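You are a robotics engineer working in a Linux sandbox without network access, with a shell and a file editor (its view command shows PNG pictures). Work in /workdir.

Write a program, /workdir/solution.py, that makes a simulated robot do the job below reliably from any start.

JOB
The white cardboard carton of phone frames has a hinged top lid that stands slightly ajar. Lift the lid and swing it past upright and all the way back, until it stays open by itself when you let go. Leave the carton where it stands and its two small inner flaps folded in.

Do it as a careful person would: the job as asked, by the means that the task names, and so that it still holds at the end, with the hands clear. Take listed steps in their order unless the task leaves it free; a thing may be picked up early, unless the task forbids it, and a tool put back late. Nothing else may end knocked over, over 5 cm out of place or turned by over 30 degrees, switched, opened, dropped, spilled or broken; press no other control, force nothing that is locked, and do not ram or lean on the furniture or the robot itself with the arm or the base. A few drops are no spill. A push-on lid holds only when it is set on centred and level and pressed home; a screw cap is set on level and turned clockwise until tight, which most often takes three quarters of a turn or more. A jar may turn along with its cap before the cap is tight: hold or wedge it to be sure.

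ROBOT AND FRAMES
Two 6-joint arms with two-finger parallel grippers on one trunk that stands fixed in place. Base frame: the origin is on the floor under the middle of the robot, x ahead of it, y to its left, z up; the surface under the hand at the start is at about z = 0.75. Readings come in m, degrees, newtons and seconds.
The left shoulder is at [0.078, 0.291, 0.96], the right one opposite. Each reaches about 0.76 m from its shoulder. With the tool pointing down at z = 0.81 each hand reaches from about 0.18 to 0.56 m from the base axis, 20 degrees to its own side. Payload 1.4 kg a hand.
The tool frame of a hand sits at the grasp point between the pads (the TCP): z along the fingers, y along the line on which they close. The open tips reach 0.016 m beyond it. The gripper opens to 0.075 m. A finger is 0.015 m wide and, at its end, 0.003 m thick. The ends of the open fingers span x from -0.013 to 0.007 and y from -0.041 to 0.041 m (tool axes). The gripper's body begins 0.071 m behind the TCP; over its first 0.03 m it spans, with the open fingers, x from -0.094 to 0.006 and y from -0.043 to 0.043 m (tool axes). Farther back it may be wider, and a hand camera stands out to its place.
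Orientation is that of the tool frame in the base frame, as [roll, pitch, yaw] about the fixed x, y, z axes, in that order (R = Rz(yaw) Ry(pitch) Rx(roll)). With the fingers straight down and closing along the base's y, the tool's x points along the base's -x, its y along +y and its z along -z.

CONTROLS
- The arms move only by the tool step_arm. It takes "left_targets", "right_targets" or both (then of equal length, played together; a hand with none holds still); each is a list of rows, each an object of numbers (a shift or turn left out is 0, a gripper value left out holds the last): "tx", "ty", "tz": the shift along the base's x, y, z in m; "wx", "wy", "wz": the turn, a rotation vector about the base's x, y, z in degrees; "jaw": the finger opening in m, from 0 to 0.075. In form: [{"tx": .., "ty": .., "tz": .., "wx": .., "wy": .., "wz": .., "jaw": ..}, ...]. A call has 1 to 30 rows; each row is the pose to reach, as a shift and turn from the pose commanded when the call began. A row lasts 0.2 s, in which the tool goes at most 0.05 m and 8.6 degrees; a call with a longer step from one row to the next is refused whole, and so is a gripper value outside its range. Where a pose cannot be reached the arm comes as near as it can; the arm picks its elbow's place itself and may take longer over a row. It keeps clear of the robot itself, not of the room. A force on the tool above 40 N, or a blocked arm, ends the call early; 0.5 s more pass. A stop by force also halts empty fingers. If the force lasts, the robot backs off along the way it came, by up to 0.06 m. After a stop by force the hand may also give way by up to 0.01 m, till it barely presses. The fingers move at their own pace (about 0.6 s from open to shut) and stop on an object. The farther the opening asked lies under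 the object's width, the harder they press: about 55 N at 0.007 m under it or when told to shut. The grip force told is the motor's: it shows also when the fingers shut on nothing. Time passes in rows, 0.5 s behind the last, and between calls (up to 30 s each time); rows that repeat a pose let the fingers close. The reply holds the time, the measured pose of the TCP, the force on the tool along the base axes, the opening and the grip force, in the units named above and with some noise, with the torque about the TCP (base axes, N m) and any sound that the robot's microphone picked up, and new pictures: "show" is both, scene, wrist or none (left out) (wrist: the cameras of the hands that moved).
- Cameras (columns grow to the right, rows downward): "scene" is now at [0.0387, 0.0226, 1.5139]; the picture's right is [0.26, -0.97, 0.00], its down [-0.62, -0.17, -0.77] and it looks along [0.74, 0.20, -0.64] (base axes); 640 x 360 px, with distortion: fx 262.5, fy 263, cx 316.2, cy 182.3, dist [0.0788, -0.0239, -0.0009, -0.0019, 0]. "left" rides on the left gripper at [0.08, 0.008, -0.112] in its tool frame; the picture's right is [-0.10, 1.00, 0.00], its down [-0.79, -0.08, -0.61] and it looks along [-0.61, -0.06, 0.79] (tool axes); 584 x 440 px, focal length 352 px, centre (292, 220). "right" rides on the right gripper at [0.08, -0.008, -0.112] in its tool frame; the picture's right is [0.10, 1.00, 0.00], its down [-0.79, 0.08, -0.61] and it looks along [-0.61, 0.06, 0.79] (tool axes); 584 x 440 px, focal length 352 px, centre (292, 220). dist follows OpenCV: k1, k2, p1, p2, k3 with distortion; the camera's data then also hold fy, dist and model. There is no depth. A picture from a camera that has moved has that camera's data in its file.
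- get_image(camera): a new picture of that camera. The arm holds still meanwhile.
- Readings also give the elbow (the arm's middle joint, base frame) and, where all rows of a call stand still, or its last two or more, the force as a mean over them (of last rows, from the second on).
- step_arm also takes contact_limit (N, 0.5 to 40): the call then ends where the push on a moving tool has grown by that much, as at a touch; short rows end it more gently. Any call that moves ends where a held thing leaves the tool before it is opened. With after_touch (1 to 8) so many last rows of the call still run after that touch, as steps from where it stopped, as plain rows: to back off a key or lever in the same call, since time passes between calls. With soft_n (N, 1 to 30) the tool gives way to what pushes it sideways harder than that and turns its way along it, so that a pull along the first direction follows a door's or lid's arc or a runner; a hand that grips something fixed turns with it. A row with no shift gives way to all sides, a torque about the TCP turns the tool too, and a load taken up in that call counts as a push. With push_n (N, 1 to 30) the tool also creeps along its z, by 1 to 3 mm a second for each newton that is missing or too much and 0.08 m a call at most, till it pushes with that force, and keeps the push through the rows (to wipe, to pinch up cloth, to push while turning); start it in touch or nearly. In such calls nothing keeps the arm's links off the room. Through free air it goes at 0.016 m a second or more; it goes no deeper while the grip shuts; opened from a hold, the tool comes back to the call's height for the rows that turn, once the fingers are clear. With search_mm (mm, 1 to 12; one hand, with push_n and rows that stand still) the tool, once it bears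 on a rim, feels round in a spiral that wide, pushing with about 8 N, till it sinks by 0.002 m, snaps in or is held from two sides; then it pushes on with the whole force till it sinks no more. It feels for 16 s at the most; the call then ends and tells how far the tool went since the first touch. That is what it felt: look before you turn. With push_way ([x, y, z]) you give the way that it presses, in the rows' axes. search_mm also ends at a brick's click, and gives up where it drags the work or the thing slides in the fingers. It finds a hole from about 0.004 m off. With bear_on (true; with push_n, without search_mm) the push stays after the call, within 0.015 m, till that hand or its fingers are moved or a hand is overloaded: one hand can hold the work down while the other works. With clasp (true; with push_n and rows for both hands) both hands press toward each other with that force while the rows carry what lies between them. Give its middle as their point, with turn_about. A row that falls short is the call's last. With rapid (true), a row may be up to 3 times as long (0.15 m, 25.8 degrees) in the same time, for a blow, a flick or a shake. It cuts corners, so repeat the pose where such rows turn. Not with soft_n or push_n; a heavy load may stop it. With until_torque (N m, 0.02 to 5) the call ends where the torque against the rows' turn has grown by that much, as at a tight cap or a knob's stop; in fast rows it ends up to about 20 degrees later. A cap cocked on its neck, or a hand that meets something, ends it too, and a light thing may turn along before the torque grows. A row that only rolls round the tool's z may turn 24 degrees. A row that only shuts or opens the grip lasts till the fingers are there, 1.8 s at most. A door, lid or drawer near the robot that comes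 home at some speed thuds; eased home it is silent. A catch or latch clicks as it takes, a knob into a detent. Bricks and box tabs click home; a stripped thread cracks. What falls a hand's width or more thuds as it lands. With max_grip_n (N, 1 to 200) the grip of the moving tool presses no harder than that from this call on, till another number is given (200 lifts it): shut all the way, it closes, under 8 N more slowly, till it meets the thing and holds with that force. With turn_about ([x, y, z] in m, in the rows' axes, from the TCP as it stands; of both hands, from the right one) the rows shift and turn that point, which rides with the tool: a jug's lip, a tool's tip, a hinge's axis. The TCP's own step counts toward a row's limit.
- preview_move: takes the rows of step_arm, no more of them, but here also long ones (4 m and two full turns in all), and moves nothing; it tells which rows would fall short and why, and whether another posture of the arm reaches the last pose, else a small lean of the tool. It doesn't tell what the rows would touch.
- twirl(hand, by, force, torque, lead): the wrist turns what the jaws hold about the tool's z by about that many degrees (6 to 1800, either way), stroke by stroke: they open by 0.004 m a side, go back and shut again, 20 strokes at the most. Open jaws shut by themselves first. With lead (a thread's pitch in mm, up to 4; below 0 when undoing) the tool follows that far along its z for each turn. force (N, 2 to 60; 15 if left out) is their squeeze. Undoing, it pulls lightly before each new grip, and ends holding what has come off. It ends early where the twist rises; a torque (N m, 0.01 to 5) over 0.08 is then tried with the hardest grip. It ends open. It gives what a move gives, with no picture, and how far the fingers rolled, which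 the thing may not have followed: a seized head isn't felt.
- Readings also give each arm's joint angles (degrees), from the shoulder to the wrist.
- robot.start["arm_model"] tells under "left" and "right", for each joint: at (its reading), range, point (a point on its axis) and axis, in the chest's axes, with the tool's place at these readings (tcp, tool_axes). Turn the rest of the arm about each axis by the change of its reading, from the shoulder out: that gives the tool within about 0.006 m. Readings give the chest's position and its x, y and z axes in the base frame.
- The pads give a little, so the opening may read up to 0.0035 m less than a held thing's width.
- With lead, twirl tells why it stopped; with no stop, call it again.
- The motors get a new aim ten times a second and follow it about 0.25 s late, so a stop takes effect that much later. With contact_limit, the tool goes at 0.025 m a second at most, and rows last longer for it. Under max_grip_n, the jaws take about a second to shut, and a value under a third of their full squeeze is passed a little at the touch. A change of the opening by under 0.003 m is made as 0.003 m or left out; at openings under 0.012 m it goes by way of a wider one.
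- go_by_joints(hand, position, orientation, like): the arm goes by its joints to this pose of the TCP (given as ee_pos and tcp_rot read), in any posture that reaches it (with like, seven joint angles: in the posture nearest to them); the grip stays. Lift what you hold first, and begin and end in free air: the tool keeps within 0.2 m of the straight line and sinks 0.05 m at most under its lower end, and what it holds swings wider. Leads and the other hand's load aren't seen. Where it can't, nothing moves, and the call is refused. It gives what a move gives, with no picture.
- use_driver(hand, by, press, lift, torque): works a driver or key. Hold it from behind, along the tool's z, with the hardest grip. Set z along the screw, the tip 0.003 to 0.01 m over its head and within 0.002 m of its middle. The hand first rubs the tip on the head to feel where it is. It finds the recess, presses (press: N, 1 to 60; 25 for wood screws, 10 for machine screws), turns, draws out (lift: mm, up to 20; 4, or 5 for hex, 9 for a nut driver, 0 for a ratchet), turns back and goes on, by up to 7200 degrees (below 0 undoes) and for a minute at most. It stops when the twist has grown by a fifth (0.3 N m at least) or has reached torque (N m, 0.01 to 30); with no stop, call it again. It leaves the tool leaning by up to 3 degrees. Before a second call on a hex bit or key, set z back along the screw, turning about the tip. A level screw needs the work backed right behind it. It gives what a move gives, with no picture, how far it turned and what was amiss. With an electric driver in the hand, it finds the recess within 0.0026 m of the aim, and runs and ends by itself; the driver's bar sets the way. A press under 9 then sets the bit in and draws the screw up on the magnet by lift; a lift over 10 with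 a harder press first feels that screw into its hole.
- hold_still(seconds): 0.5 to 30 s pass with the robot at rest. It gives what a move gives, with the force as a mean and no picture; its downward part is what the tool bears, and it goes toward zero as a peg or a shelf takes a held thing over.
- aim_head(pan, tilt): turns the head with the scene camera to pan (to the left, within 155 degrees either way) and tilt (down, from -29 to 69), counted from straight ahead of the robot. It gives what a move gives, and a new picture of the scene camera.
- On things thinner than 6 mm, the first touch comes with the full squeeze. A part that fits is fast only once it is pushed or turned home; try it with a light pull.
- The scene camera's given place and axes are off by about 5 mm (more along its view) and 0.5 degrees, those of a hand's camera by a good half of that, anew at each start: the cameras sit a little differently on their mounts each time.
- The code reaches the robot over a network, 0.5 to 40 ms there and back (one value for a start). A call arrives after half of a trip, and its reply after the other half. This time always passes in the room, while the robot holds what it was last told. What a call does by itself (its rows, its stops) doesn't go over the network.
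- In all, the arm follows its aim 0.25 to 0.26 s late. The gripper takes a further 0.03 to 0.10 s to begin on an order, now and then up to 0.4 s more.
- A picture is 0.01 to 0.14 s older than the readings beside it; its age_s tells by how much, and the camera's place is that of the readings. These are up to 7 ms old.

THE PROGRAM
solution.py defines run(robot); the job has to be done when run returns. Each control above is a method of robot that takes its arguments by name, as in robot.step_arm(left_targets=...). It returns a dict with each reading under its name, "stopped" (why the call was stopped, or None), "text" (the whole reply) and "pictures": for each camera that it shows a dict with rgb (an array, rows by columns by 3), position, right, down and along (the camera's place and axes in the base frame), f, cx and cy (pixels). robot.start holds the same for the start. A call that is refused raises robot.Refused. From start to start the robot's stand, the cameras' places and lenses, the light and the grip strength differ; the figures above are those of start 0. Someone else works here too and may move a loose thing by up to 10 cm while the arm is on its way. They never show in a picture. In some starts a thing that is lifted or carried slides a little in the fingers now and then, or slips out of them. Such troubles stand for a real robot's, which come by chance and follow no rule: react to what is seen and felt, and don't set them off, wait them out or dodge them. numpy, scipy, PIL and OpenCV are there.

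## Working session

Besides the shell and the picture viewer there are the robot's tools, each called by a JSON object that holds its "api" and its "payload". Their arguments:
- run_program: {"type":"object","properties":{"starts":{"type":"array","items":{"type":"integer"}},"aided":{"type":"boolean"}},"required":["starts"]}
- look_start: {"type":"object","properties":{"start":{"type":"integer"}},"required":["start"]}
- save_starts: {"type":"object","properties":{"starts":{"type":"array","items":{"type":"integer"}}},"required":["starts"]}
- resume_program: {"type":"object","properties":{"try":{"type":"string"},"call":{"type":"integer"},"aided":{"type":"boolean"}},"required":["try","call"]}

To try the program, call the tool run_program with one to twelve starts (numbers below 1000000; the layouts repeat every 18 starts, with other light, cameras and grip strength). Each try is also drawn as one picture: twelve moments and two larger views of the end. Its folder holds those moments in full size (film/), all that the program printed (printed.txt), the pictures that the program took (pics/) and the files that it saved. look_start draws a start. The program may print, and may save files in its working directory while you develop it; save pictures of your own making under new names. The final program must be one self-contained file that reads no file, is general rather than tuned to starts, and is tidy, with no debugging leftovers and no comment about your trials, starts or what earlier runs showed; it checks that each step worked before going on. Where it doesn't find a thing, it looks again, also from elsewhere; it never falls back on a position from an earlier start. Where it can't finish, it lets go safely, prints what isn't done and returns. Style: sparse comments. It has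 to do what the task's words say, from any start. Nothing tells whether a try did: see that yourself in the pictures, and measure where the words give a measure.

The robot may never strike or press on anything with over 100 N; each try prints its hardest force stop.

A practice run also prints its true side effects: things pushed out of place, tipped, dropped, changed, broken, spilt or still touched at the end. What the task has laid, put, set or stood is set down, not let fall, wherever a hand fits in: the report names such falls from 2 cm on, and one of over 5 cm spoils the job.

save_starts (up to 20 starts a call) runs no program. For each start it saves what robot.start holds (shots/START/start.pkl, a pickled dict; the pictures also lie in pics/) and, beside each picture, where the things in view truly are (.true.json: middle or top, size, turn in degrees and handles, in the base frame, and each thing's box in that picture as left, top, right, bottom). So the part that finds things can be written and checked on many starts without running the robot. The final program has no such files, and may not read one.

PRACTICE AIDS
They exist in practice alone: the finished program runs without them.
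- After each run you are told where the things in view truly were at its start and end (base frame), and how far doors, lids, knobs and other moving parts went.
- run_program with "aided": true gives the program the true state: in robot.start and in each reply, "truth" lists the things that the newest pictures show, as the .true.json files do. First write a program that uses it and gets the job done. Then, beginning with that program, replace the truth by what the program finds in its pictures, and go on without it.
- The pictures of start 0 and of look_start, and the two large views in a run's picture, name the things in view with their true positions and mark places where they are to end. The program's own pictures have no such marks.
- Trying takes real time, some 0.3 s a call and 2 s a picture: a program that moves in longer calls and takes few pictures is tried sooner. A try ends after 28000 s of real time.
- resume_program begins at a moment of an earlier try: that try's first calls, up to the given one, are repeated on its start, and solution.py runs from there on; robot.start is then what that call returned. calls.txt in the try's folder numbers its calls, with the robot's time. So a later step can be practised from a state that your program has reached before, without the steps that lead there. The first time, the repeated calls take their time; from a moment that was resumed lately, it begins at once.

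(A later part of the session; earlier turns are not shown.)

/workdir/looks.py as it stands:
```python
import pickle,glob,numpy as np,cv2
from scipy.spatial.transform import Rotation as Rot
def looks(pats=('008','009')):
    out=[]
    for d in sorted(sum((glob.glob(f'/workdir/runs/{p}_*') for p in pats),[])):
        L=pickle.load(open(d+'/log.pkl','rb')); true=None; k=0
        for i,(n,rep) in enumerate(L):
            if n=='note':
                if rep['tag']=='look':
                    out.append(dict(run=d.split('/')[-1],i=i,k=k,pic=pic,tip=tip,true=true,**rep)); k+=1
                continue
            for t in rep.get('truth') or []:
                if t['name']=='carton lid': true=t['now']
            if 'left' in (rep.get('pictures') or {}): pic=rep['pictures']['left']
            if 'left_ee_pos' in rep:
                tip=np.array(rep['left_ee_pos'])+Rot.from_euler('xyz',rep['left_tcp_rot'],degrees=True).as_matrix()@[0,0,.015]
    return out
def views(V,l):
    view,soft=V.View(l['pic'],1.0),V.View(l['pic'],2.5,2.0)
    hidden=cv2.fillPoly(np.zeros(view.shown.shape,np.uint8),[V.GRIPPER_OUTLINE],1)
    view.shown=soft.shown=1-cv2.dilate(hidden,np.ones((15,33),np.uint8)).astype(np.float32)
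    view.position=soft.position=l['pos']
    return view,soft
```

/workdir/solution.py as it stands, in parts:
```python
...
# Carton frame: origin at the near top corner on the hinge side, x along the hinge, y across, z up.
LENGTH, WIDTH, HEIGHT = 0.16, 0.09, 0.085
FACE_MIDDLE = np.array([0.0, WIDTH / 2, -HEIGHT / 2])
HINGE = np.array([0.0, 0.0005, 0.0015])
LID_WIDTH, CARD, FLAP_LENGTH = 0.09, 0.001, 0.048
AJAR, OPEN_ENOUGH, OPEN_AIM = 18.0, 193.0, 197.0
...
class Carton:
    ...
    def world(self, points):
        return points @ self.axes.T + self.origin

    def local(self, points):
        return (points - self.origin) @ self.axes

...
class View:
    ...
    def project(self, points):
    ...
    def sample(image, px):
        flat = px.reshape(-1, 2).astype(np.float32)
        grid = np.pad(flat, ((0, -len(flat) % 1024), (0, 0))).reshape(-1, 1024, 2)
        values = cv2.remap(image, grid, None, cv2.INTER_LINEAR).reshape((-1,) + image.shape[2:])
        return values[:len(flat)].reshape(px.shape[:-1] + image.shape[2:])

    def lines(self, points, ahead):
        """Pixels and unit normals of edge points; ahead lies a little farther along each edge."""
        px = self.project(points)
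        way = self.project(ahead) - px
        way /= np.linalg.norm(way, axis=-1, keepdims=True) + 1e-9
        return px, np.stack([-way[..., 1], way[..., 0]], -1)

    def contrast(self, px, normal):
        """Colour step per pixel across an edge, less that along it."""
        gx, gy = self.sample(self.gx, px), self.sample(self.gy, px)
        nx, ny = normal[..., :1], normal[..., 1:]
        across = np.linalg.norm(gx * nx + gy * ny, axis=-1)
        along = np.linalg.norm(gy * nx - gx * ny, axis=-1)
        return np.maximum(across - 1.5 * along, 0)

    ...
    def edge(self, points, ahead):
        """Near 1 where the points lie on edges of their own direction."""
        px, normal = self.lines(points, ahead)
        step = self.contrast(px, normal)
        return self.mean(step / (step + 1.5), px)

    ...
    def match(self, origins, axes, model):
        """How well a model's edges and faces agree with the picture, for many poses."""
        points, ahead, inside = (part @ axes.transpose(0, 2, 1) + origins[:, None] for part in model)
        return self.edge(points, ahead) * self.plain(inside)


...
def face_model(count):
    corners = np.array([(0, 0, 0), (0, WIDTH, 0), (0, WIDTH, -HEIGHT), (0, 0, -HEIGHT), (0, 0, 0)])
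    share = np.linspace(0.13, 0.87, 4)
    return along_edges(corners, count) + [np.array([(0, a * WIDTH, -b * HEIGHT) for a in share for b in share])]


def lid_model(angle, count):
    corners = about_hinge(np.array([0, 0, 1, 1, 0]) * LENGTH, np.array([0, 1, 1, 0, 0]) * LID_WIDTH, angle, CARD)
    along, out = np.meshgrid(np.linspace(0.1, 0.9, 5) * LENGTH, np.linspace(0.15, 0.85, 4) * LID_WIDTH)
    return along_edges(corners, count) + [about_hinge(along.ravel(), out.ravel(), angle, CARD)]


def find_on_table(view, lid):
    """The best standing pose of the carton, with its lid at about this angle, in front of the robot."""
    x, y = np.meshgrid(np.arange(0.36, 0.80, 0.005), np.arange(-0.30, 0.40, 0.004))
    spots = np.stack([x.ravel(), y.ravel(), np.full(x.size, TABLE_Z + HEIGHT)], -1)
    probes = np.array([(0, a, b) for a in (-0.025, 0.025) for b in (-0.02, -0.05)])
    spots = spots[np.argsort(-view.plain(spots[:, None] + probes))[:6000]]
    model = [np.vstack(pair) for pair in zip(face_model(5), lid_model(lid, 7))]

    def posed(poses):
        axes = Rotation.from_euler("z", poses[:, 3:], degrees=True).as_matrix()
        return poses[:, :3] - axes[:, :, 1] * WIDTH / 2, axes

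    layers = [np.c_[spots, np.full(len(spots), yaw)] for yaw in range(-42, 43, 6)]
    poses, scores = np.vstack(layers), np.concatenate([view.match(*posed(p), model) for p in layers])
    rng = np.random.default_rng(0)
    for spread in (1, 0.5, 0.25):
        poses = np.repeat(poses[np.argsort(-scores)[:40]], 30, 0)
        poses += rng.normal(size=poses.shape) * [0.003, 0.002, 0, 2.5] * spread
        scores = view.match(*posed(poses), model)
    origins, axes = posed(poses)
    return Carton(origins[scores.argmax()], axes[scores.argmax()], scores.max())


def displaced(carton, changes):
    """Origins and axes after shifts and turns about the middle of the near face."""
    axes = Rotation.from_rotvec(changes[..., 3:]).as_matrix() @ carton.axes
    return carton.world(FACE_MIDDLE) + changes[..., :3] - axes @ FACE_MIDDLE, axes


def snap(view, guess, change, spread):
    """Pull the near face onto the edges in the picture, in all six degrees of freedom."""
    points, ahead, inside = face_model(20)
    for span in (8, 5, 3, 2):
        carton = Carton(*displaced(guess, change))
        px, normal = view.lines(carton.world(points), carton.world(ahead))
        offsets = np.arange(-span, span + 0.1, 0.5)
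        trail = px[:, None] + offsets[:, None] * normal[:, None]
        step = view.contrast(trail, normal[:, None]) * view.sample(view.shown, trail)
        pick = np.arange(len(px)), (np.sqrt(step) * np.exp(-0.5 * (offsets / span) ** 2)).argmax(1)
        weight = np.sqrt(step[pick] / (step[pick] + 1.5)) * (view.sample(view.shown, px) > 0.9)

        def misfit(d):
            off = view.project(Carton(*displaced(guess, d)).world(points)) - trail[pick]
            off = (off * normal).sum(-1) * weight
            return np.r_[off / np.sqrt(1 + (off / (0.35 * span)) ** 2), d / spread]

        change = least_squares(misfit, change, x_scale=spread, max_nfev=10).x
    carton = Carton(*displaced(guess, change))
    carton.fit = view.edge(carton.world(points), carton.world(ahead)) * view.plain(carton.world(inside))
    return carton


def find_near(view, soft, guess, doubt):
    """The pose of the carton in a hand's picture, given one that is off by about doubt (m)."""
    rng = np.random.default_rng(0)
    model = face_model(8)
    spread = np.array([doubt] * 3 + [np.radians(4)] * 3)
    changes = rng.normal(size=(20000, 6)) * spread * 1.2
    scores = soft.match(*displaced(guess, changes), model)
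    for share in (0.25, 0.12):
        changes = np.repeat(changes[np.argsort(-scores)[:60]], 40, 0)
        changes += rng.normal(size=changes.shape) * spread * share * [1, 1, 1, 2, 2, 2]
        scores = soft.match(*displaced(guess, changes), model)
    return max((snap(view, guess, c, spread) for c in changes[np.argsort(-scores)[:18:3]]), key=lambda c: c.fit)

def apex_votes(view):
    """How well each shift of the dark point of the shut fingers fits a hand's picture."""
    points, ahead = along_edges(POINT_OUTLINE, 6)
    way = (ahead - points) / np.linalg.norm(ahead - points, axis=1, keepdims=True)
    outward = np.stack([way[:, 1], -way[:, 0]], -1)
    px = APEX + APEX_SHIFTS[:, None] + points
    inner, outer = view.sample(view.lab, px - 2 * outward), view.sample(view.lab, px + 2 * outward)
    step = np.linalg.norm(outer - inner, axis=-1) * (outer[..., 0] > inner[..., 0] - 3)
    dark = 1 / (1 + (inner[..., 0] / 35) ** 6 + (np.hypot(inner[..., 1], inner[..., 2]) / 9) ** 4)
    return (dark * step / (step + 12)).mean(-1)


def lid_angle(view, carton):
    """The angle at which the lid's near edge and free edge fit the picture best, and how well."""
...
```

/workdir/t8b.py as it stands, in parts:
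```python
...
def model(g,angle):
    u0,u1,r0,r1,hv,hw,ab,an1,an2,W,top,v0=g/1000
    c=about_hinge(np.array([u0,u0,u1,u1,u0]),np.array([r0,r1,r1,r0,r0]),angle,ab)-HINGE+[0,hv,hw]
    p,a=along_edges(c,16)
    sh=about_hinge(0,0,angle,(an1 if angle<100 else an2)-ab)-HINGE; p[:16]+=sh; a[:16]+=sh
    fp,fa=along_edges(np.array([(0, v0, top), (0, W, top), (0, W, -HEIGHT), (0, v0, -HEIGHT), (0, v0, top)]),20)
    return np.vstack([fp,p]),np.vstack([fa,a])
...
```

```bash
cd /workdir && python3 - <<'E'
s=open('vis.txt').read()
def rep(a,b):
    global s
    assert s.count(a)==1,a
    s=s.replace(a,b)
rep("LENGTH, WIDTH, HEIGHT = 0.16, 0.09, 0.085","LENGTH, WIDTH, HEIGHT = 0.16, 0.09, 0.086")
rep("HINGE = np.array([0.0, 0.0005, 0.0015])","HINGE = np.array([0.0, 0.0, 0.0016])")
rep("LID_WIDTH, CARD, FLAP_LENGTH = 0.09,","LID_WIDTH, CARD, FLAP_LENGTH = 0.089,")
rep("""def find_on_table(view, lid):""","""def whole_model(lid, face_count, lid_count):
    return [np.vstack(pair) for pair in zip(face_model(face_count), lid_model(lid, lid_count))]


def find_on_table(view, lid):""")
rep("model = [np.vstack(pair) for pair in zip(face_model(5), lid_model(lid, 7))]","model = whole_model(lid, 5, 7)")
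a=s.index("def displaced("); b=s.index("def apex_votes")
s=s[:a]+'''def displaced(carton, changes):
    """Origins and axes after shifts and turns about the middle of the near face."""
    axes = Rotation.from_rotvec(changes[..., 3:6]).as_matrix() @ carton.axes
    return carton.world(FACE_MIDDLE) + changes[..., :3] - axes @ FACE_MIDDLE, axes


def snap(view, guess, change, spread, model):
    """Pull a model onto the picture's edges; change holds its shift, its turn and the lid's angle."""
    for span in (8, 5, 3, 2):
        carton = Carton(*displaced(guess, change))
        px, normal = view.lines(*map(carton.world, model(change[6])[:2]))
        offsets = np.arange(-span, span + 0.1, 0.5)
        trail = px[:, None] + offsets[:, None] * normal[:, None]
        step = view.contrast(trail, normal[:, None]) * view.sample(view.shown, trail)
        pick = np.arange(len(px)), (np.sqrt(step) * np.exp(-0.5 * (offsets / span) ** 2)).argmax(1)
        weight = np.sqrt(step[pick] / (step[pick] + 1.5)) * (view.sample(view.shown, px) > 0.9)

        def misfit(d):
            off = view.project(Carton(*displaced(guess, d)).world(model(d[6])[0])) - trail[pick]
            off = (off * normal).sum(-1) * weight
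            return np.r_[off / np.sqrt(1 + (off / (0.35 * span)) ** 2), (d - change * np.eye(7)[6]) / spread]

        change = least_squares(misfit, change, x_scale=spread, max_nfev=10).x
    return change


def search(soft, guess, changes, spread, model, rng):
    """The changes of pose, sharpened by chance variations, that suit a blurred picture best."""
    scores = soft.match(*displaced(guess, changes), model)
    for share in (0.25, 0.12):
        changes = np.repeat(changes[np.argsort(-scores)[:60]], 40, 0)
        changes += rng.normal(size=changes.shape) * spread * share * [1, 1, 1, 2, 2, 2, 0]
        scores = soft.match(*displaced(guess, changes), model)
    return changes[np.argsort(-scores)]


def find_near(view, soft, guess, doubt):
    """The carton and its lid in a hand's picture, given a pose that is off by about doubt (m)."""
    rng = np.random.default_rng(0)
    spread = np.array([doubt] * 3 + [np.radians(4)] * 3 + [5])
    face, finds = face_model(20), []
    starts = search(soft, guess, rng.normal(size=(20000, 7)) * spread * 1.2, spread, face_model(8), rng)
    for change in starts[:24:3]:
        change = snap(view, guess, change, spread, lambda lid: face)
        change[6] = lid_angle(view, Carton(*displaced(guess, change)))[0]
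        change = snap(view, guess, change, spread, lambda lid: whole_model(lid, 20, 16))
        carton = Carton(*displaced(guess, change))
        carton.fit = view.match(carton.origin[None], carton.axes[None], face)[0]
        clear = view.edge(*map(carton.world, lid_model(change[6], 16)[:2]))
        finds.append((carton, change[6], clear))
    return max(finds, key=lambda find: find[0].fit + find[2])


'''+s[b:]
open('vis_new.py','w').write(s)
E
cat > t9.py <<'E'
from looks import *
import vis_new as V, sys, time
from multiprocessing import Pool
np.set_printoptions(precision=1,suppress=True,linewidth=200)
Ls=looks(tuple(sys.argv[1:]) or ('008','009'))
def work(n):
    l=Ls[n]; view,soft=views(V,l); g=V.Carton(**l['carton']); t=time.process_time()
    old=V.Carton(**l['seen']); doubt=0.015 if old.local(l['tip'])[2]>0.07 else 0.01
    c,lid,clear=V.find_near(view,soft,g,doubt)
    im=l['pic']['rgb'][...,::-1].copy()
    for m,col in ((V.face_model(12),(0,255,0)),(V.lid_model(lid,12),(255,0,255))):
        for p in view.project(c.world(m[0])): cv2.circle(im,tuple(np.round(p).astype(int).tolist()),1,col,-1)
    cv2.imwrite(f'pics/o{n:03d}.jpg',im)
    org=l['tip']-g.axes@c.local(l['tip'])
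    return f"{n:2d} {l['run']:12s} k{l['k']:<2d} fit {c.fit:.2f} clear {clear:.2f} lid {lid:5.1f} true {l['true']:5.1f} tip {c.local(l['tip'])*1000} d_old {(c.local(l['tip'])-old.local(l['tip']))*1000} org {org*1000} rot {Rot.from_matrix(g.axes.T@c.axes).as_rotvec(degrees=True)} {time.process_time()-t:.1f}s"
if __name__=='__main__':
    cv2.setNumThreads(1)
    with Pool(4) as p:
        for r in p.map(work,range(len(Ls))): print(r)
E
nproc; OMP_NUM_THREADS=1 OPENBLAS_NUM_THREADS=1 python3 t9.py
```

```text
2
 0 008_start16  k0  fit 0.72 clear 0.80 lid  17.7 true  18.0 tip [-92.4  43.5  94.5] d_old [ 2.8 -2.3  0.7] org [586.9  -5.  847.7] rot [-2.6 -1.4 -3.7] 2.0s
 1 008_start16  k1  fit 0.69 clear 0.78 lid  17.9 true  18.0 tip [-51.2  61.3  27.9] d_old [ 1.  -1.1  0.5] org [584.1  -0.7 848.9] rot [-1.4 -2.8 -4. ] 2.4s
 2 008_start16  k2  fit 0.57 clear 0.84 lid  20.6 true  18.0 tip [-29.9  58.2  12.1] d_old [-13.3  -7.2  -1.3] org [597.9   6.5 850.6] rot [-3.2  3.9 -6.3] 2.4s
 3 008_start16  k3  fit 0.66 clear 0.73 lid  15.7 true  16.1 tip [ 9.4 67.6  8.8] d_old [ 0.8  0.3 -0.5] org [584.9  -0.7 849.6] rot [-0.9 -3.3 -3.9] 2.4s
 4 008_start16  k4  fit 0.68 clear 0.71 lid  20.5 true  20.9 tip [14.7 52.5 11.5] d_old [1.6 0.5 0.6] org [588.1  -5.9 851.3] rot [-1.2 -3.2 -4.2] 2.1s
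 5 008_start16  k5  fit 0.63 clear 0.78 lid  41.2 true  41.4 tip [-98.6  45.7  99. ] d_old [ 2.  -4.3 -0. ] org [591.4  -5.6 847.3] rot [-2.6 -1.5 -4.5] 2.1s
 6 008_start16  k6  fit 0.71 clear 0.61 lid  40.9 true  41.4 tip [-52.1  51.5  21.4] d_old [ 1.2 -0.3  0.5] org [588.9  -2.5 848.1] rot [-1.2 -2.9 -4.4] 2.1s
 7 008_start16  k7  fit 0.70 clear 0.76 lid 176.6 true 175.4 tip [-48.6 -38.7  20.2] d_old [0.8 0.4 2.1] org [585.4  -7.6 850.3] rot [-3.2 -1.5 -4.9] 2.2s
 8 008_start16  k8  fit 0.70 clear 0.72 lid 200.0 true 199.6 tip [-49.9 -40.1  20.6] d_old [1.7 0.3 1.1] org [583.6  -7.4 851.1] rot [-3.  -0.6 -5.9] 2.3s
 9 008_start16  k9  fit 0.65 clear 0.44 lid  83.3 true 199.6 tip [-109.2   40.3  120.5] d_old [-0.5  4.1  2.1] org [597.4  -8.5 849.8] rot [-2.4 -0.2 -2. ] 2.3s
10 008_start16  k10 fit 0.66 clear 0.39 lid  77.6 true 199.6 tip [-97.6  48.9 100.8] d_old [-1.1  1.9  1.8] org [596.9  -9.9 849.2] rot [-2.2 -0.2 -2. ] 2.3s
11 008_start16  k11 fit 0.77 clear 0.80 lid 201.0 true 199.6 tip [-52.   26.8  46.4] d_old [2.3 0.7 1.5] org [587.2  -3.6 850.2] rot [-2.3 -2.2 -3.8] 2.3s
12 008_start16  k12 fit 0.70 clear 0.76 lid 199.8 true 199.6 tip [-44.6 -37.6  24.6] d_old [2.9 0.2 0.8] org [584.   -7.5 851.5] rot [-3.  -0.7 -5.6] 2.3s
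13 008_start16  k13 fit 0.67 clear 0.43 lid  82.8 true 199.6 tip [-109.7   40.5  120. ] d_old [-0.6  3.7  1.9] org [597.6  -9.8 849.8] rot [-2.3 -0.3 -1.5] 2.2s
14 008_start16  k14 fit 0.68 clear 0.39 lid  78.9 true 199.6 tip [-97.2  47.  101.1] d_old [-0.2  2.2  1.3] org [596.7  -9.9 849.1] rot [-2.2 -0.2 -2.4] 2.3s
15 008_start16  k15 fit 0.74 clear 0.79 lid 200.9 true 199.6 tip [-51.2  25.   47.4] d_old [3.1 0.3 1.5] org [587.8  -2.4 849.9] rot [-2.2 -2.1 -4.2] 2.2s
16 008_start16  k16 fit 0.69 clear 0.74 lid 199.9 true 199.6 tip [-41.8 -38.   23.5] d_old [2.5 0.3 0.9] org [584.2  -7.5 851.1] rot [-3.  -0.8 -5.9] 2.3s
17 008_start16  k17 fit 0.66 clear 0.44 lid  83.5 true 199.6 tip [-110.7   40.   119.5] d_old [-1.9  4.9  2.4] org [598.2  -8.6 849.7] rot [-2.4 -0.2 -2. ] 2.4s
18 008_start2   k0  fit 0.78 clear 0.79 lid  17.7 true  18.0 tip [-107.    42.7  107. ] d_old [2.5 0.3 1.3] org [595.7  -5.8 837.4] rot [ 1.3 -0.9  1.9] 1.8s
19 008_start2   k1  fit 0.76 clear 0.76 lid  17.9 true  18.0 tip [-53.2  64.9  29.2] d_old [ 0.9 -0.2  0.6] org [595.2  -3.4 838.8] rot [ 0.5 -1.1  2.3] 2.3s
20 008_start2   k2  fit 0.68 clear 0.71 lid  17.8 true  18.0 tip [-15.8  68.8  11.8] d_old [ 1.2 -0.3  0.1] org [594.5  -4.4 839.2] rot [ 0.6 -1.1  2.4] 2.4s
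21 008_start2   k3  fit 0.65 clear 0.80 lid  22.8 true  20.8 tip [ 4.8 65.3 10.4] d_old [-5.5 -1.3  1. ] org [601.3  -2.8 838.1] rot [0.3 2.  3. ] 2.4s
22 008_start2   k4  fit 0.75 clear 0.71 lid  35.1 true  35.6 tip [23.2 47.9 21.4] d_old [ 1.   0.1 -0.7] org [593.3  -5.7 840.4] rot [ 0.7 -1.4  2.2] 2.3s
23 008_start2   k5  fit 0.77 clear 0.66 lid 176.6 true 175.4 tip [-47.8 -42.7  19.3] d_old [2.4 0.3 1.4] org [590.5  -5.  842.5] rot [ 0.6 -1.4  0.6] 2.2s
24 008_start2   k6  fit 0.76 clear 0.64 lid 201.8 true 200.0 tip [-57.  -39.1  22. ] d_old [-4.8  0.3  1.4] org [597.9  -5.2 842.2] rot [ 0.6 -0.1  2.5] 2.3s
25 008_start2   k7  fit 0.76 clear 0.83 lid 202.3 true 200.0 tip [-100.5   36.   124.4] d_old [ 4.9 -0.1  2. ] org [596.1  -4.1 838.2] rot [ 0.9 -1.   2.4] 2.4s
26 008_start3   k0  fit 0.69 clear 0.78 lid  17.5 true  18.0 tip [-90.7  46.7  94.7] d_old [2.4 0.3 1.1] org [542.9  43.6 847.6] rot [-1.1 -2.2  0.4] 1.9s
27 008_start3   k1  fit 0.66 clear 0.81 lid  17.5 true  18.0 tip [-49.1  63.6  30.4] d_old [ 1.1 -0.3  0.5] org [538.3  48.7 848.6] rot [-1.1 -3.   0.2] 2.3s
28 008_start3   k2  fit 0.60 clear 0.69 lid  17.3 true  18.0 tip [-16.1  66.7  14.2] d_old [ 1.2 -0.4  0. ] org [537.9  49.2 849. ] rot [-0.9 -3.2  0.3] 2.2s
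29 008_start3   k3  fit 0.57 clear 0.75 lid  14.0 true  14.6 tip [ 4.8 66.8  7.2] d_old [1.3 0.4 0.9] org [544.7  50.  850. ] rot [-0.7 -3.3 -0.8] 2.4s
30 008_start3   k4  fit 0.70 clear 0.75 lid  22.2 true  22.6 tip [-91.5  50.9  97.1] d_old [2.  0.1 1. ] org [545.3  43.6 847.1] rot [-0.8 -2.5  1.5] 1.8s
31 008_start3   k5  fit 0.65 clear 0.74 lid  22.3 true  22.6 tip [-48.   60.5  33.3] d_old [ 0.6 -0.3  0.4] org [541.5  49.9 848.4] rot [-0.8 -3.   1.5] 2.1s
32 008_start3   k6  fit 0.62 clear 0.66 lid  22.3 true  22.6 tip [-17.2  65.6  12.8] d_old [ 0.7 -0.1 -0.1] org [541.4  51.  848.6] rot [-0.6 -3.   1.2] 2.4s
33 008_start3   k7  fit 0.60 clear 0.66 lid  23.2 true  24.3 tip [13.4 66.6 14.6] d_old [ 3.3  1.4 -1.4] org [539.4  51.5 849.4] rot [-0.3 -3.6  2.3] 2.4s
34 008_start3   k8  fit 0.60 clear 0.68 lid  34.8 true  35.4 tip [21.7 48.4 20.6] d_old [2.  0.5 0.4] org [540.8  49.4 850. ] rot [-0.7 -3.3  1.4] 2.2s
35 008_start3   k9  fit 0.66 clear 0.78 lid 168.7 true 167.8 tip [-54.  -38.1  26.8] d_old [-0.9  0.8  2.2] org [544.9  43.7 850. ] rot [-1.7 -2.5  1.5] 2.2s
36 008_start3   k10 fit 0.66 clear 0.62 lid 199.8 true 199.8 tip [-48.7 -40.3  25.7] d_old [3.9 0.5 1.4] org [540.3  43.7 850.7] rot [-1.6 -2.4 -0.2] 2.3s
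37 008_start3   k11 fit 0.64 clear 0.40 lid  80.3 true 199.8 tip [-102.3   39.   123. ] d_old [0.1 2.9 1.7] org [549.9  42.4 849.8] rot [-1.1 -1.3  2.6] 2.3s
38 009_start16  k0  fit 0.70 clear 0.79 lid  17.5 true  18.0 tip [-91.1  42.8  95. ] d_old [ 3.6 -2.1  0.4] org [586.1  -5.2 848.1] rot [-2.5 -1.4 -3.6] 2.0s
39 009_start16  k1  fit 0.61 clear 0.82 lid  18.5 true  18.0 tip [-54.   57.9  33.1] d_old [ 1.1 -1.4  1.1] org [586.8  -2.2 845.6] rot [-2.  -2.  -3.5] 2.3s
40 009_start16  k2  fit 0.59 clear 0.75 lid  18.6 true  18.0 tip [-15.9  61.1  11.1] d_old [-0.1 -1.   0.2] org [586.3  -2.2 846.7] rot [-1.9 -2.2 -3.7] 2.6s
41 009_start16  k3  fit 0.63 clear 0.77 lid  18.5 true  18.0 tip [ 8.8 61.  11. ] d_old [-2.7 -3.4  2.2] org [586.5  -1.8 847. ] rot [-1.8 -2.3 -3.7] 2.4s
42 009_start16  k4  fit 0.60 clear 0.72 lid  35.5 true  35.1 tip [16.7 44.2 18.7] d_old [ 0.5 -0.   1.1] org [585.4  -4.9 848.2] rot [-2.  -2.2 -3.8] 2.3s
43 009_start16  k5  fit 0.70 clear 0.77 lid 174.8 true 173.6 tip [-50.7 -44.1  22.7] d_old [-2.4 -0.   2.3] org [584.   -6.5 849.4] rot [-3.4 -1.2 -3.4] 2.1s
44 009_start16  k6  fit 0.70 clear 0.71 lid 200.7 true 200.0 tip [-52.  -38.3  21.1] d_old [0.5 0.3 1.6] org [580.8  -6.9 850.2] rot [-3.2 -0.7 -4.7] 2.1s
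45 009_start16  k7  fit 0.69 clear 0.75 lid 200.2 true 200.0 tip [-100.9  -27.8  118.5] d_old [ 4.9 -0.1  1.1] org [584.7  -2.4 851.4] rot [-3.5 -0.4 -3.9] 2.5s
46 009_start3   k0  fit 0.68 clear 0.79 lid  17.4 true  18.0 tip [-89.9  46.7  95.3] d_old [ 2.5 -0.8  0.8] org [543.1  44.  847.5] rot [-1.1 -2.3  0.1] 2.1s
47 009_start3   k1  fit 0.58 clear 0.81 lid  18.5 true  18.0 tip [-51.1  58.   28.3] d_old [ 1.1 -0.1  0.7] org [539.5  49.3 848.8] rot [-1.7 -2.6 -0.1] 2.2s
48 009_start3   k2  fit 0.52 clear 0.75 lid  18.5 true  18.0 tip [-15.7  63.   13.8] d_old [0.9 0.2 0.1] org [538.9  49.4 849.2] rot [-1.5 -2.8  0.3] 2.2s
49 009_start3   k3  fit 0.55 clear 0.78 lid  18.3 true  18.0 tip [10.5 61.9  9.3] d_old [ 0.9  0.2 -0.4] org [537.9  50.5 849.6] rot [-1.4 -3.   0.4] 2.2s
50 009_start3   k4  fit 0.53 clear 0.73 lid  37.6 true  37.1 tip [18.7 46.3 21.1] d_old [0.5 0.1 1.1] org [537.7  47.8 850.5] rot [-1.5 -2.9  0.2] 2.4s
51 009_start3   k5  fit 0.64 clear 0.79 lid 165.8 true 164.9 tip [-57.8 -36.   26.2] d_old [-2.   0.9  2.5] org [544.9  39.3 850.5] rot [-2.1 -2.1  1.4] 2.2s
52 009_start3   k6  fit 0.65 clear 0.73 lid 194.4 true 193.9 tip [-49.6 -39.5  26. ] d_old [1.7 0.4 1.4] org [541.6  39.9 851.1] rot [-2.1 -2.   0. ] 2.0s
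53 009_start3   k7  fit 0.65 clear 0.80 lid 194.8 true 193.9 tip [-98.2 -24.2 121.1] d_old [3.9 0.6 1.5] org [544.9  39.9 851.5] rot [-2.3 -1.8  0.9] 2.2s
54 009_start4   k0  fit 0.74 clear 0.75 lid  17.6 true  18.0 tip [-116.    57.1   96.6] d_old [ 3.7 -0.8  2. ] org [593.4  45.2 848.1] rot [ 0.2 -3.  -1.2] 1.9s
55 009_start4   k1  fit 0.65 clear 0.79 lid  18.4 true  18.0 tip [-50.3  56.1  31.8] d_old [1.7 0.1 0.6] org [590.3  50.7 848.6] rot [-0.2 -2.7 -1. ] 2.3s
56 009_start4   k2  fit 0.61 clear 0.79 lid  18.4 true  18.0 tip [-14.9  64.   11.2] d_old [-2.3 -2.5  2.5] org [589.6  49.9 848.7] rot [ 0.  -2.9 -0.5] 2.1s
57 009_start4   k3  fit 0.65 clear 0.78 lid  18.4 true  18.0 tip [ 7.8 59.7 12.8] d_old [ 0.5  0.1 -0.3] org [589.6  49.8 848.6] rot [ 0.1 -2.9 -0.5] 2.1s
58 009_start4   k4  fit 0.63 clear 0.75 lid  31.9 true  31.4 tip [18.3 47.8 16.5] d_old [ 0.7  0.2 -0.5] org [588.9  46.7 850.4] rot [-0.1 -2.9 -0.7] 2.1s
59 009_start4   k5  fit 0.64 clear 0.80 lid 172.3 true 171.6 tip [-56.6 -37.4  24.8] d_old [-1.7  1.   4.2] org [594.3  41.1 850.3] rot [-0.7 -3.1 -0.5] 2.2s
60 009_start4   k6  fit 0.70 clear 0.73 lid 198.3 true 198.0 tip [-48.6 -35.4  23.7] d_old [2.6 0.6 1.3] org [591.4  41.2 852.2] rot [-0.7 -2.3 -2. ] 2.3s
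61 009_start4   k7  fit 0.70 clear 0.78 lid 198.7 true 198.0 tip [-100.2  -28.7  118.4] d_old [3.9 0.2 1.3] org [596.2  46.  853.4] rot [-1.3 -2.2 -1.1] 2.0s
62 009_start5   k0  fit 0.69 clear 0.83 lid  17.8 true  18.0 tip [-105.4   45.1  113.8] d_old [ 2.  -2.8  0.5] org [601.2   1.4 830.2] rot [-0.5  1.8 -1.8] 1.6s
63 009_start5   k1  fit 0.62 clear 0.84 lid  18.5 true  18.0 tip [-56.7  52.   30.9] d_old [1.3 0.7 0.8] org [604.    7.2 831.1] rot [-0.4  1.2 -1.7] 1.7s
64 009_start5   k2  fit 0.52 clear 0.80 lid  18.5 true  18.0 tip [-16.1  62.9  11.3] d_old [-5.  -4.9  3. ] org [603.8   7.4 831.4] rot [-0.3  1.1 -1.9] 1.8s
65 009_start5   k3  fit 0.58 clear 0.80 lid  18.5 true  18.2 tip [ 5.3 58.1 14.2] d_old [-0.3 -0.2  1.5] org [603.3   7.3 831.6] rot [-0.2  1.1 -1.9] 2.1s
66 009_start5   k4  fit 0.58 clear 0.76 lid  36.1 true  35.7 tip [19.9 46.3 19. ] d_old [ 0.8  0.4 -0.6] org [602.3   4.8 832.6] rot [-0.3  1.1 -2. ] 1.9s
67 009_start5   k5  fit 0.63 clear 0.79 lid  43.3 true  43.8 tip [-111.    44.3  116.6] d_old [ 1.1 -0.5  0.3] org [602.3   2.6 831.8] rot [-0.   1.9 -2.3] 1.8s
68 009_start5   k6  fit 0.60 clear 0.67 lid  44.2 true  43.8 tip [-61.   55.4  18. ] d_old [0.7 1.  1. ] org [603.3   5.4 831.3] rot [-0.2  1.3 -2.5] 2.1s
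69 009_start5   k7  fit 0.70 clear 0.83 lid 178.9 true 177.6 tip [-48.9 -39.5  19. ] d_old [-2.6  0.1  2.1] org [600.1   3.7 833.9] rot [-0.8  1.6 -2.1] 1.7s
70 009_start5   k8  fit 0.73 clear 0.78 lid 200.4 true 200.0 tip [-51.7 -37.7  20.6] d_old [0.1 0.1 1.4] org [597.7   3.9 834.4] rot [-0.7  2.1 -3.2] 2.0s
71 009_start5   k9  fit 0.70 clear 0.77 lid 199.9 true 200.0 tip [-99.4 -26.9 121. ] d_old [3.3 0.6 1.8] org [601.4   6.5 834.4] rot [-0.9  2.3 -2.6] 2.0s
```

```bash
cd /workdir && python3 - <<'E'
import cv2,numpy as np
ims=[cv2.resize(cv2.imread(f'pics/o{n:03d}.jpg')[:300,150:520],None,fx=1.6,fy=1.6,interpolation=cv2.INTER_CUBIC) for n in (2,21,33,24,36,64)]
cv2.imwrite('pics/z.png',np.vstack([np.hstack(ims[:3]),np.hstack(ims[3:])]))
E
```

```text
(no output)
```

View /workdir/pics/z.png

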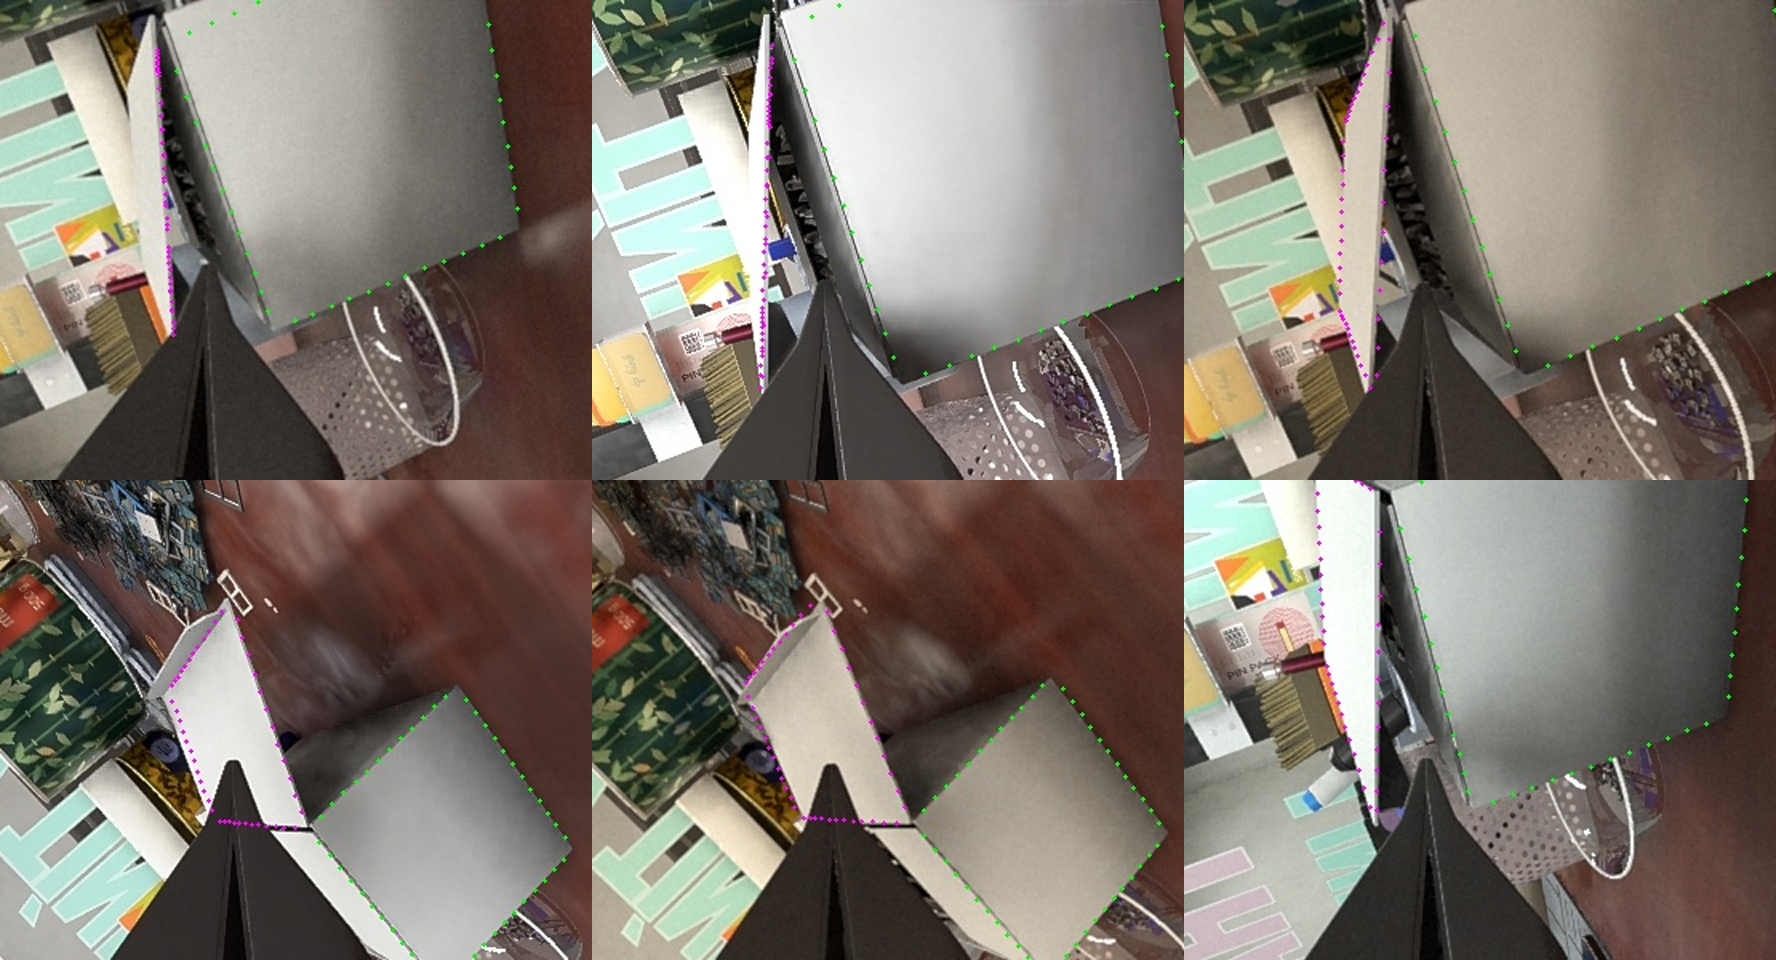

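```bash
cd /workdir && python3 - <<'E'
s=open('vis_new.py').read()
def rep(a,b):
    global s
    assert s.count(a)==1,a
    s=s.replace(a,b)
rep("""        carton = Carton(*displaced(guess, change))
        carton.fit = view.match(carton.origin[None], carton.axes[None], face)[0]
        clear = view.edge(*map(carton.world, lid_model(change[6], 16)[:2]))
        finds.append((carton, change[6], clear))
    return max(finds, key=lambda find: find[0].fit + find[2])
""","""        origins, axes = displaced(guess, change[None])
        fit, clear = (view.match(origins, axes, model)[0] for model in (face, lid_model(change[6], 16)))
        finds.append((Carton(origins[0], axes[0], fit), change[6], clear))
    return max(finds, key=lambda find: 2 * find[0].fit + find[2])
""")
open('vis_new.py','w').write(s)
E
sed -i 's/Pool(4)/Pool(2)/' t9.py; OMP_NUM_THREADS=1 OPENBLAS_NUM_THREADS=1 python3 t9.py | sed 's/d_old \[[^]]*\]//; s/tip \[[^]]*\]//'
```

```text
 0 008_start16  k0  fit 0.72 clear 0.77 lid  17.7 true  18.0   org [586.9  -5.  847.7] rot [-2.6 -1.4 -3.7] 1.7s
 1 008_start16  k1  fit 0.69 clear 0.64 lid  17.9 true  18.0   org [584.1  -0.7 848.9] rot [-1.4 -2.8 -4. ] 2.0s
 2 008_start16  k2  fit 0.61 clear 0.64 lid  18.0 true  18.0   org [583.6   0.2 850.6] rot [-1.6 -2.3 -4.1] 2.0s
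 3 008_start16  k3  fit 0.66 clear 0.54 lid  15.8 true  16.1   org [584.9  -0.6 849.5] rot [-1.  -3.2 -4. ] 2.1s
 4 008_start16  k4  fit 0.68 clear 0.61 lid  20.5 true  20.9   org [588.1  -5.9 851.3] rot [-1.2 -3.2 -4.2] 2.0s
 5 008_start16  k5  fit 0.63 clear 0.75 lid  41.2 true  41.4   org [591.4  -5.6 847.3] rot [-2.6 -1.5 -4.5] 1.9s
 6 008_start16  k6  fit 0.71 clear 0.43 lid  40.9 true  41.4   org [588.9  -2.5 848.1] rot [-1.2 -2.9 -4.4] 2.0s
 7 008_start16  k7  fit 0.70 clear 0.56 lid 176.7 true 175.4   org [585.4  -7.6 850.3] rot [-3.2 -1.5 -4.9] 2.1s
 8 008_start16  k8  fit 0.70 clear 0.62 lid 200.0 true 199.6   org [583.6  -7.4 851.1] rot [-3.  -0.6 -5.9] 1.9s
 9 008_start16  k9  fit 0.65 clear 0.04 lid  83.3 true 199.6   org [597.4  -8.5 849.8] rot [-2.4 -0.2 -2. ] 2.1s
10 008_start16  k10 fit 0.66 clear 0.06 lid  77.6 true 199.6   org [596.9  -9.9 849.2] rot [-2.2 -0.2 -2. ] 1.8s
11 008_start16  k11 fit 0.77 clear 0.69 lid 200.7 true 199.6   org [587.4  -3.6 850.4] rot [-2.3 -2.1 -3.8] 1.7s
12 008_start16  k12 fit 0.70 clear 0.68 lid 199.8 true 199.6   org [584.   -7.5 851.5] rot [-3.  -0.7 -5.6] 1.8s
13 008_start16  k13 fit 0.67 clear 0.04 lid  82.8 true 199.6   org [597.6  -9.8 849.8] rot [-2.3 -0.3 -1.5] 2.0s
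14 008_start16  k14 fit 0.68 clear 0.06 lid  78.9 true 199.6   org [596.7  -9.9 849.1] rot [-2.2 -0.2 -2.4] 2.0s
15 008_start16  k15 fit 0.74 clear 0.69 lid 200.9 true 199.6   org [587.9  -2.3 849.9] rot [-2.2 -2.1 -4.2] 2.0s
16 008_start16  k16 fit 0.69 clear 0.66 lid 199.9 true 199.6   org [584.2  -7.5 851.1] rot [-3.  -0.8 -5.9] 2.0s
17 008_start16  k17 fit 0.66 clear 0.04 lid  83.3 true 199.6   org [597.8  -9.  849.8] rot [-2.3 -0.2 -2. ] 2.0s
18 008_start2   k0  fit 0.78 clear 0.78 lid  17.7 true  18.0   org [595.7  -5.8 837.4] rot [ 1.3 -0.9  1.9] 1.6s
19 008_start2   k1  fit 0.76 clear 0.58 lid  17.9 true  18.0   org [595.2  -3.4 838.8] rot [ 0.5 -1.1  2.3] 1.9s
20 008_start2   k2  fit 0.64 clear 0.53 lid  17.5 true  18.0   org [594.4  -3.9 840.4] rot [ 0.2 -0.4  2. ] 1.9s
21 008_start2   k3  fit 0.67 clear 0.46 lid  20.6 true  20.8   org [595.5  -3.6 840.6] rot [ 0.  -0.   1.5] 2.2s
22 008_start2   k4  fit 0.75 clear 0.59 lid  35.1 true  35.6   org [593.3  -5.7 840.4] rot [ 0.7 -1.4  2.2] 1.9s
23 008_start2   k5  fit 0.77 clear 0.40 lid 176.7 true 175.4   org [590.4  -5.  842.6] rot [ 0.6 -1.4  0.6] 1.8s
24 008_start2   k6  fit 0.77 clear 0.56 lid 201.7 true 200.0   org [598.2  -5.2 842.3] rot [0.6 0.1 2.5] 2.0s
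25 008_start2   k7  fit 0.76 clear 0.80 lid 202.3 true 200.0   org [596.1  -4.1 838.2] rot [ 0.9 -1.   2.4] 1.8s
26 008_start3   k0  fit 0.69 clear 0.72 lid  17.5 true  18.0   org [542.9  43.6 847.6] rot [-1.1 -2.2  0.4] 1.6s
27 008_start3   k1  fit 0.66 clear 0.62 lid  17.5 true  18.0   org [538.3  48.6 848.6] rot [-1.  -3.   0.3] 1.9s
28 008_start3   k2  fit 0.60 clear 0.47 lid  17.4 true  18.0   org [537.9  49.1 849. ] rot [-0.9 -3.2  0.3] 1.8s
29 008_start3   k3  fit 0.57 clear 0.55 lid  14.0 true  14.6   org [544.7  50.  850. ] rot [-0.7 -3.3 -0.8] 2.1s
30 008_start3   k4  fit 0.70 clear 0.66 lid  22.2 true  22.6   org [545.3  43.6 847.1] rot [-0.8 -2.5  1.5] 1.6s
31 008_start3   k5  fit 0.65 clear 0.58 lid  22.3 true  22.6   org [541.5  49.8 848.4] rot [-0.8 -3.   1.5] 1.8s
32 008_start3   k6  fit 0.62 clear 0.46 lid  22.3 true  22.6   org [541.4  51.  848.6] rot [-0.6 -3.   1.2] 2.1s
33 008_start3   k7  fit 0.61 clear 0.48 lid  23.4 true  24.3   org [539.7  51.7 849.2] rot [-0.4 -3.5  2.1] 1.9s
34 008_start3   k8  fit 0.60 clear 0.51 lid  34.8 true  35.4   org [540.8  49.4 850. ] rot [-0.6 -3.3  1.4] 1.8s
35 008_start3   k9  fit 0.66 clear 0.53 lid 168.9 true 167.8   org [544.8  43.8 850.1] rot [-1.7 -2.5  1.4] 1.9s
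36 008_start3   k10 fit 0.66 clear 0.45 lid 200.0 true 199.8   org [540.5  43.8 850.8] rot [-1.7 -2.4 -0.1] 1.8s
37 008_start3   k11 fit 0.64 clear 0.04 lid  80.3 true 199.8   org [549.9  42.4 849.8] rot [-1.1 -1.3  2.6] 1.9s
38 009_start16  k0  fit 0.70 clear 0.76 lid  17.5 true  18.0   org [586.1  -5.  848. ] rot [-2.6 -1.5 -3.6] 1.7s
39 009_start16  k1  fit 0.61 clear 0.78 lid  18.5 true  18.0   org [586.8  -2.2 845.6] rot [-2.  -2.  -3.5] 1.9s
40 009_start16  k2  fit 0.59 clear 0.68 lid  18.6 true  18.0   org [586.3  -2.2 846.7] rot [-1.9 -2.2 -3.7] 1.9s
41 009_start16  k3  fit 0.63 clear 0.70 lid  18.5 true  18.0   org [586.5  -1.8 847. ] rot [-1.8 -2.3 -3.7] 2.1s
42 009_start16  k4  fit 0.60 clear 0.69 lid  35.5 true  35.1   org [585.4  -4.9 848.2] rot [-2.  -2.2 -3.8] 1.7s
43 009_start16  k5  fit 0.70 clear 0.63 lid 174.9 true 173.6   org [584.   -6.5 849.4] rot [-3.4 -1.1 -3.4] 1.7s
44 009_start16  k6  fit 0.70 clear 0.65 lid 200.7 true 200.0   org [580.8  -6.9 850.2] rot [-3.2 -0.7 -4.7] 2.0s
45 009_start16  k7  fit 0.69 clear 0.71 lid 200.2 true 200.0   org [584.8  -2.5 851.2] rot [-3.5 -0.4 -3.8] 1.8s
46 009_start3   k0  fit 0.68 clear 0.72 lid  17.4 true  18.0   org [543.1  44.  847.5] rot [-1.1 -2.3  0.1] 1.7s
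47 009_start3   k1  fit 0.58 clear 0.73 lid  18.5 true  18.0   org [539.5  49.3 848.8] rot [-1.7 -2.6 -0.1] 1.8s
48 009_start3   k2  fit 0.52 clear 0.67 lid  18.5 true  18.0   org [538.9  49.4 849.2] rot [-1.5 -2.8  0.3] 1.7s
49 009_start3   k3  fit 0.55 clear 0.68 lid  18.3 true  18.0   org [537.9  50.5 849.6] rot [-1.4 -3.   0.4] 1.8s
50 009_start3   k4  fit 0.53 clear 0.66 lid  37.6 true  37.1   org [537.7  47.8 850.5] rot [-1.5 -2.9  0.2] 1.9s
51 009_start3   k5  fit 0.64 clear 0.54 lid 165.8 true 164.9   org [544.9  39.3 850.6] rot [-2.1 -2.1  1.3] 1.9s
52 009_start3   k6  fit 0.65 clear 0.62 lid 194.4 true 193.9   org [541.6  39.9 851.1] rot [-2.1 -2.   0. ] 1.8s
53 009_start3   k7  fit 0.65 clear 0.71 lid 194.8 true 193.9   org [544.9  39.9 851.5] rot [-2.3 -1.8  0.9] 1.9s
54 009_start4   k0  fit 0.74 clear 0.72 lid  17.6 true  18.0   org [593.4  45.2 848.1] rot [ 0.2 -3.  -1.2] 1.7s
55 009_start4   k1  fit 0.65 clear 0.76 lid  18.5 true  18.0   org [590.3  50.7 848.5] rot [-0.2 -2.7 -1. ] 1.9s
56 009_start4   k2  fit 0.61 clear 0.73 lid  18.4 true  18.0   org [589.6  49.9 848.7] rot [ 0.  -2.9 -0.5] 1.7s
57 009_start4   k3  fit 0.65 clear 0.72 lid  18.4 true  18.0   org [589.5  49.8 848.7] rot [ 0.1 -2.9 -0.5] 1.7s
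58 009_start4   k4  fit 0.63 clear 0.72 lid  31.9 true  31.4   org [588.9  46.7 850.4] rot [-0.1 -2.9 -0.7] 1.8s
59 009_start4   k5  fit 0.64 clear 0.65 lid 172.3 true 171.6   org [594.3  41.1 850.3] rot [-0.7 -3.1 -0.5] 1.8s
60 009_start4   k6  fit 0.70 clear 0.67 lid 198.4 true 198.0   org [591.4  41.2 852.2] rot [-0.7 -2.3 -2. ] 2.0s
61 009_start4   k7  fit 0.70 clear 0.74 lid 198.7 true 198.0   org [596.2  46.  853.4] rot [-1.3 -2.2 -1.1] 1.8s
62 009_start5   k0  fit 0.69 clear 0.81 lid  17.8 true  18.0   org [601.2   1.4 830.2] rot [-0.5  1.8 -1.8] 1.6s
63 009_start5   k1  fit 0.62 clear 0.81 lid  18.5 true  18.0   org [604.    7.2 831.1] rot [-0.4  1.2 -1.7] 1.8s
64 009_start5   k2  fit 0.52 clear 0.71 lid  18.5 true  18.0   org [603.8   7.4 831.4] rot [-0.3  1.1 -1.9] 1.8s
65 009_start5   k3  fit 0.58 clear 0.70 lid  18.5 true  18.2   org [603.3   7.3 831.6] rot [-0.2  1.1 -1.9] 1.9s
66 009_start5   k4  fit 0.58 clear 0.72 lid  36.1 true  35.7   org [602.3   4.8 832.6] rot [-0.3  1.1 -2. ] 2.0s
67 009_start5   k5  fit 0.63 clear 0.77 lid  43.3 true  43.8   org [602.3   2.6 831.8] rot [-0.   1.9 -2.3] 1.9s
68 009_start5   k6  fit 0.60 clear 0.64 lid  44.2 true  43.8   org [603.2   5.3 831.3] rot [-0.2  1.3 -2.4] 2.1s
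69 009_start5   k7  fit 0.70 clear 0.65 lid 178.9 true 177.6   org [600.1   3.7 834. ] rot [-0.9  1.6 -2.2] 1.7s
70 009_start5   k8  fit 0.73 clear 0.70 lid 200.4 true 200.0   org [597.7   3.9 834.4] rot [-0.7  2.1 -3.2] 1.8s
71 009_start5   k9  fit 0.70 clear 0.74 lid 199.9 true 200.0   org [601.4   6.5 834.4] rot [-0.9  2.3 -2.6] 1.7s
```

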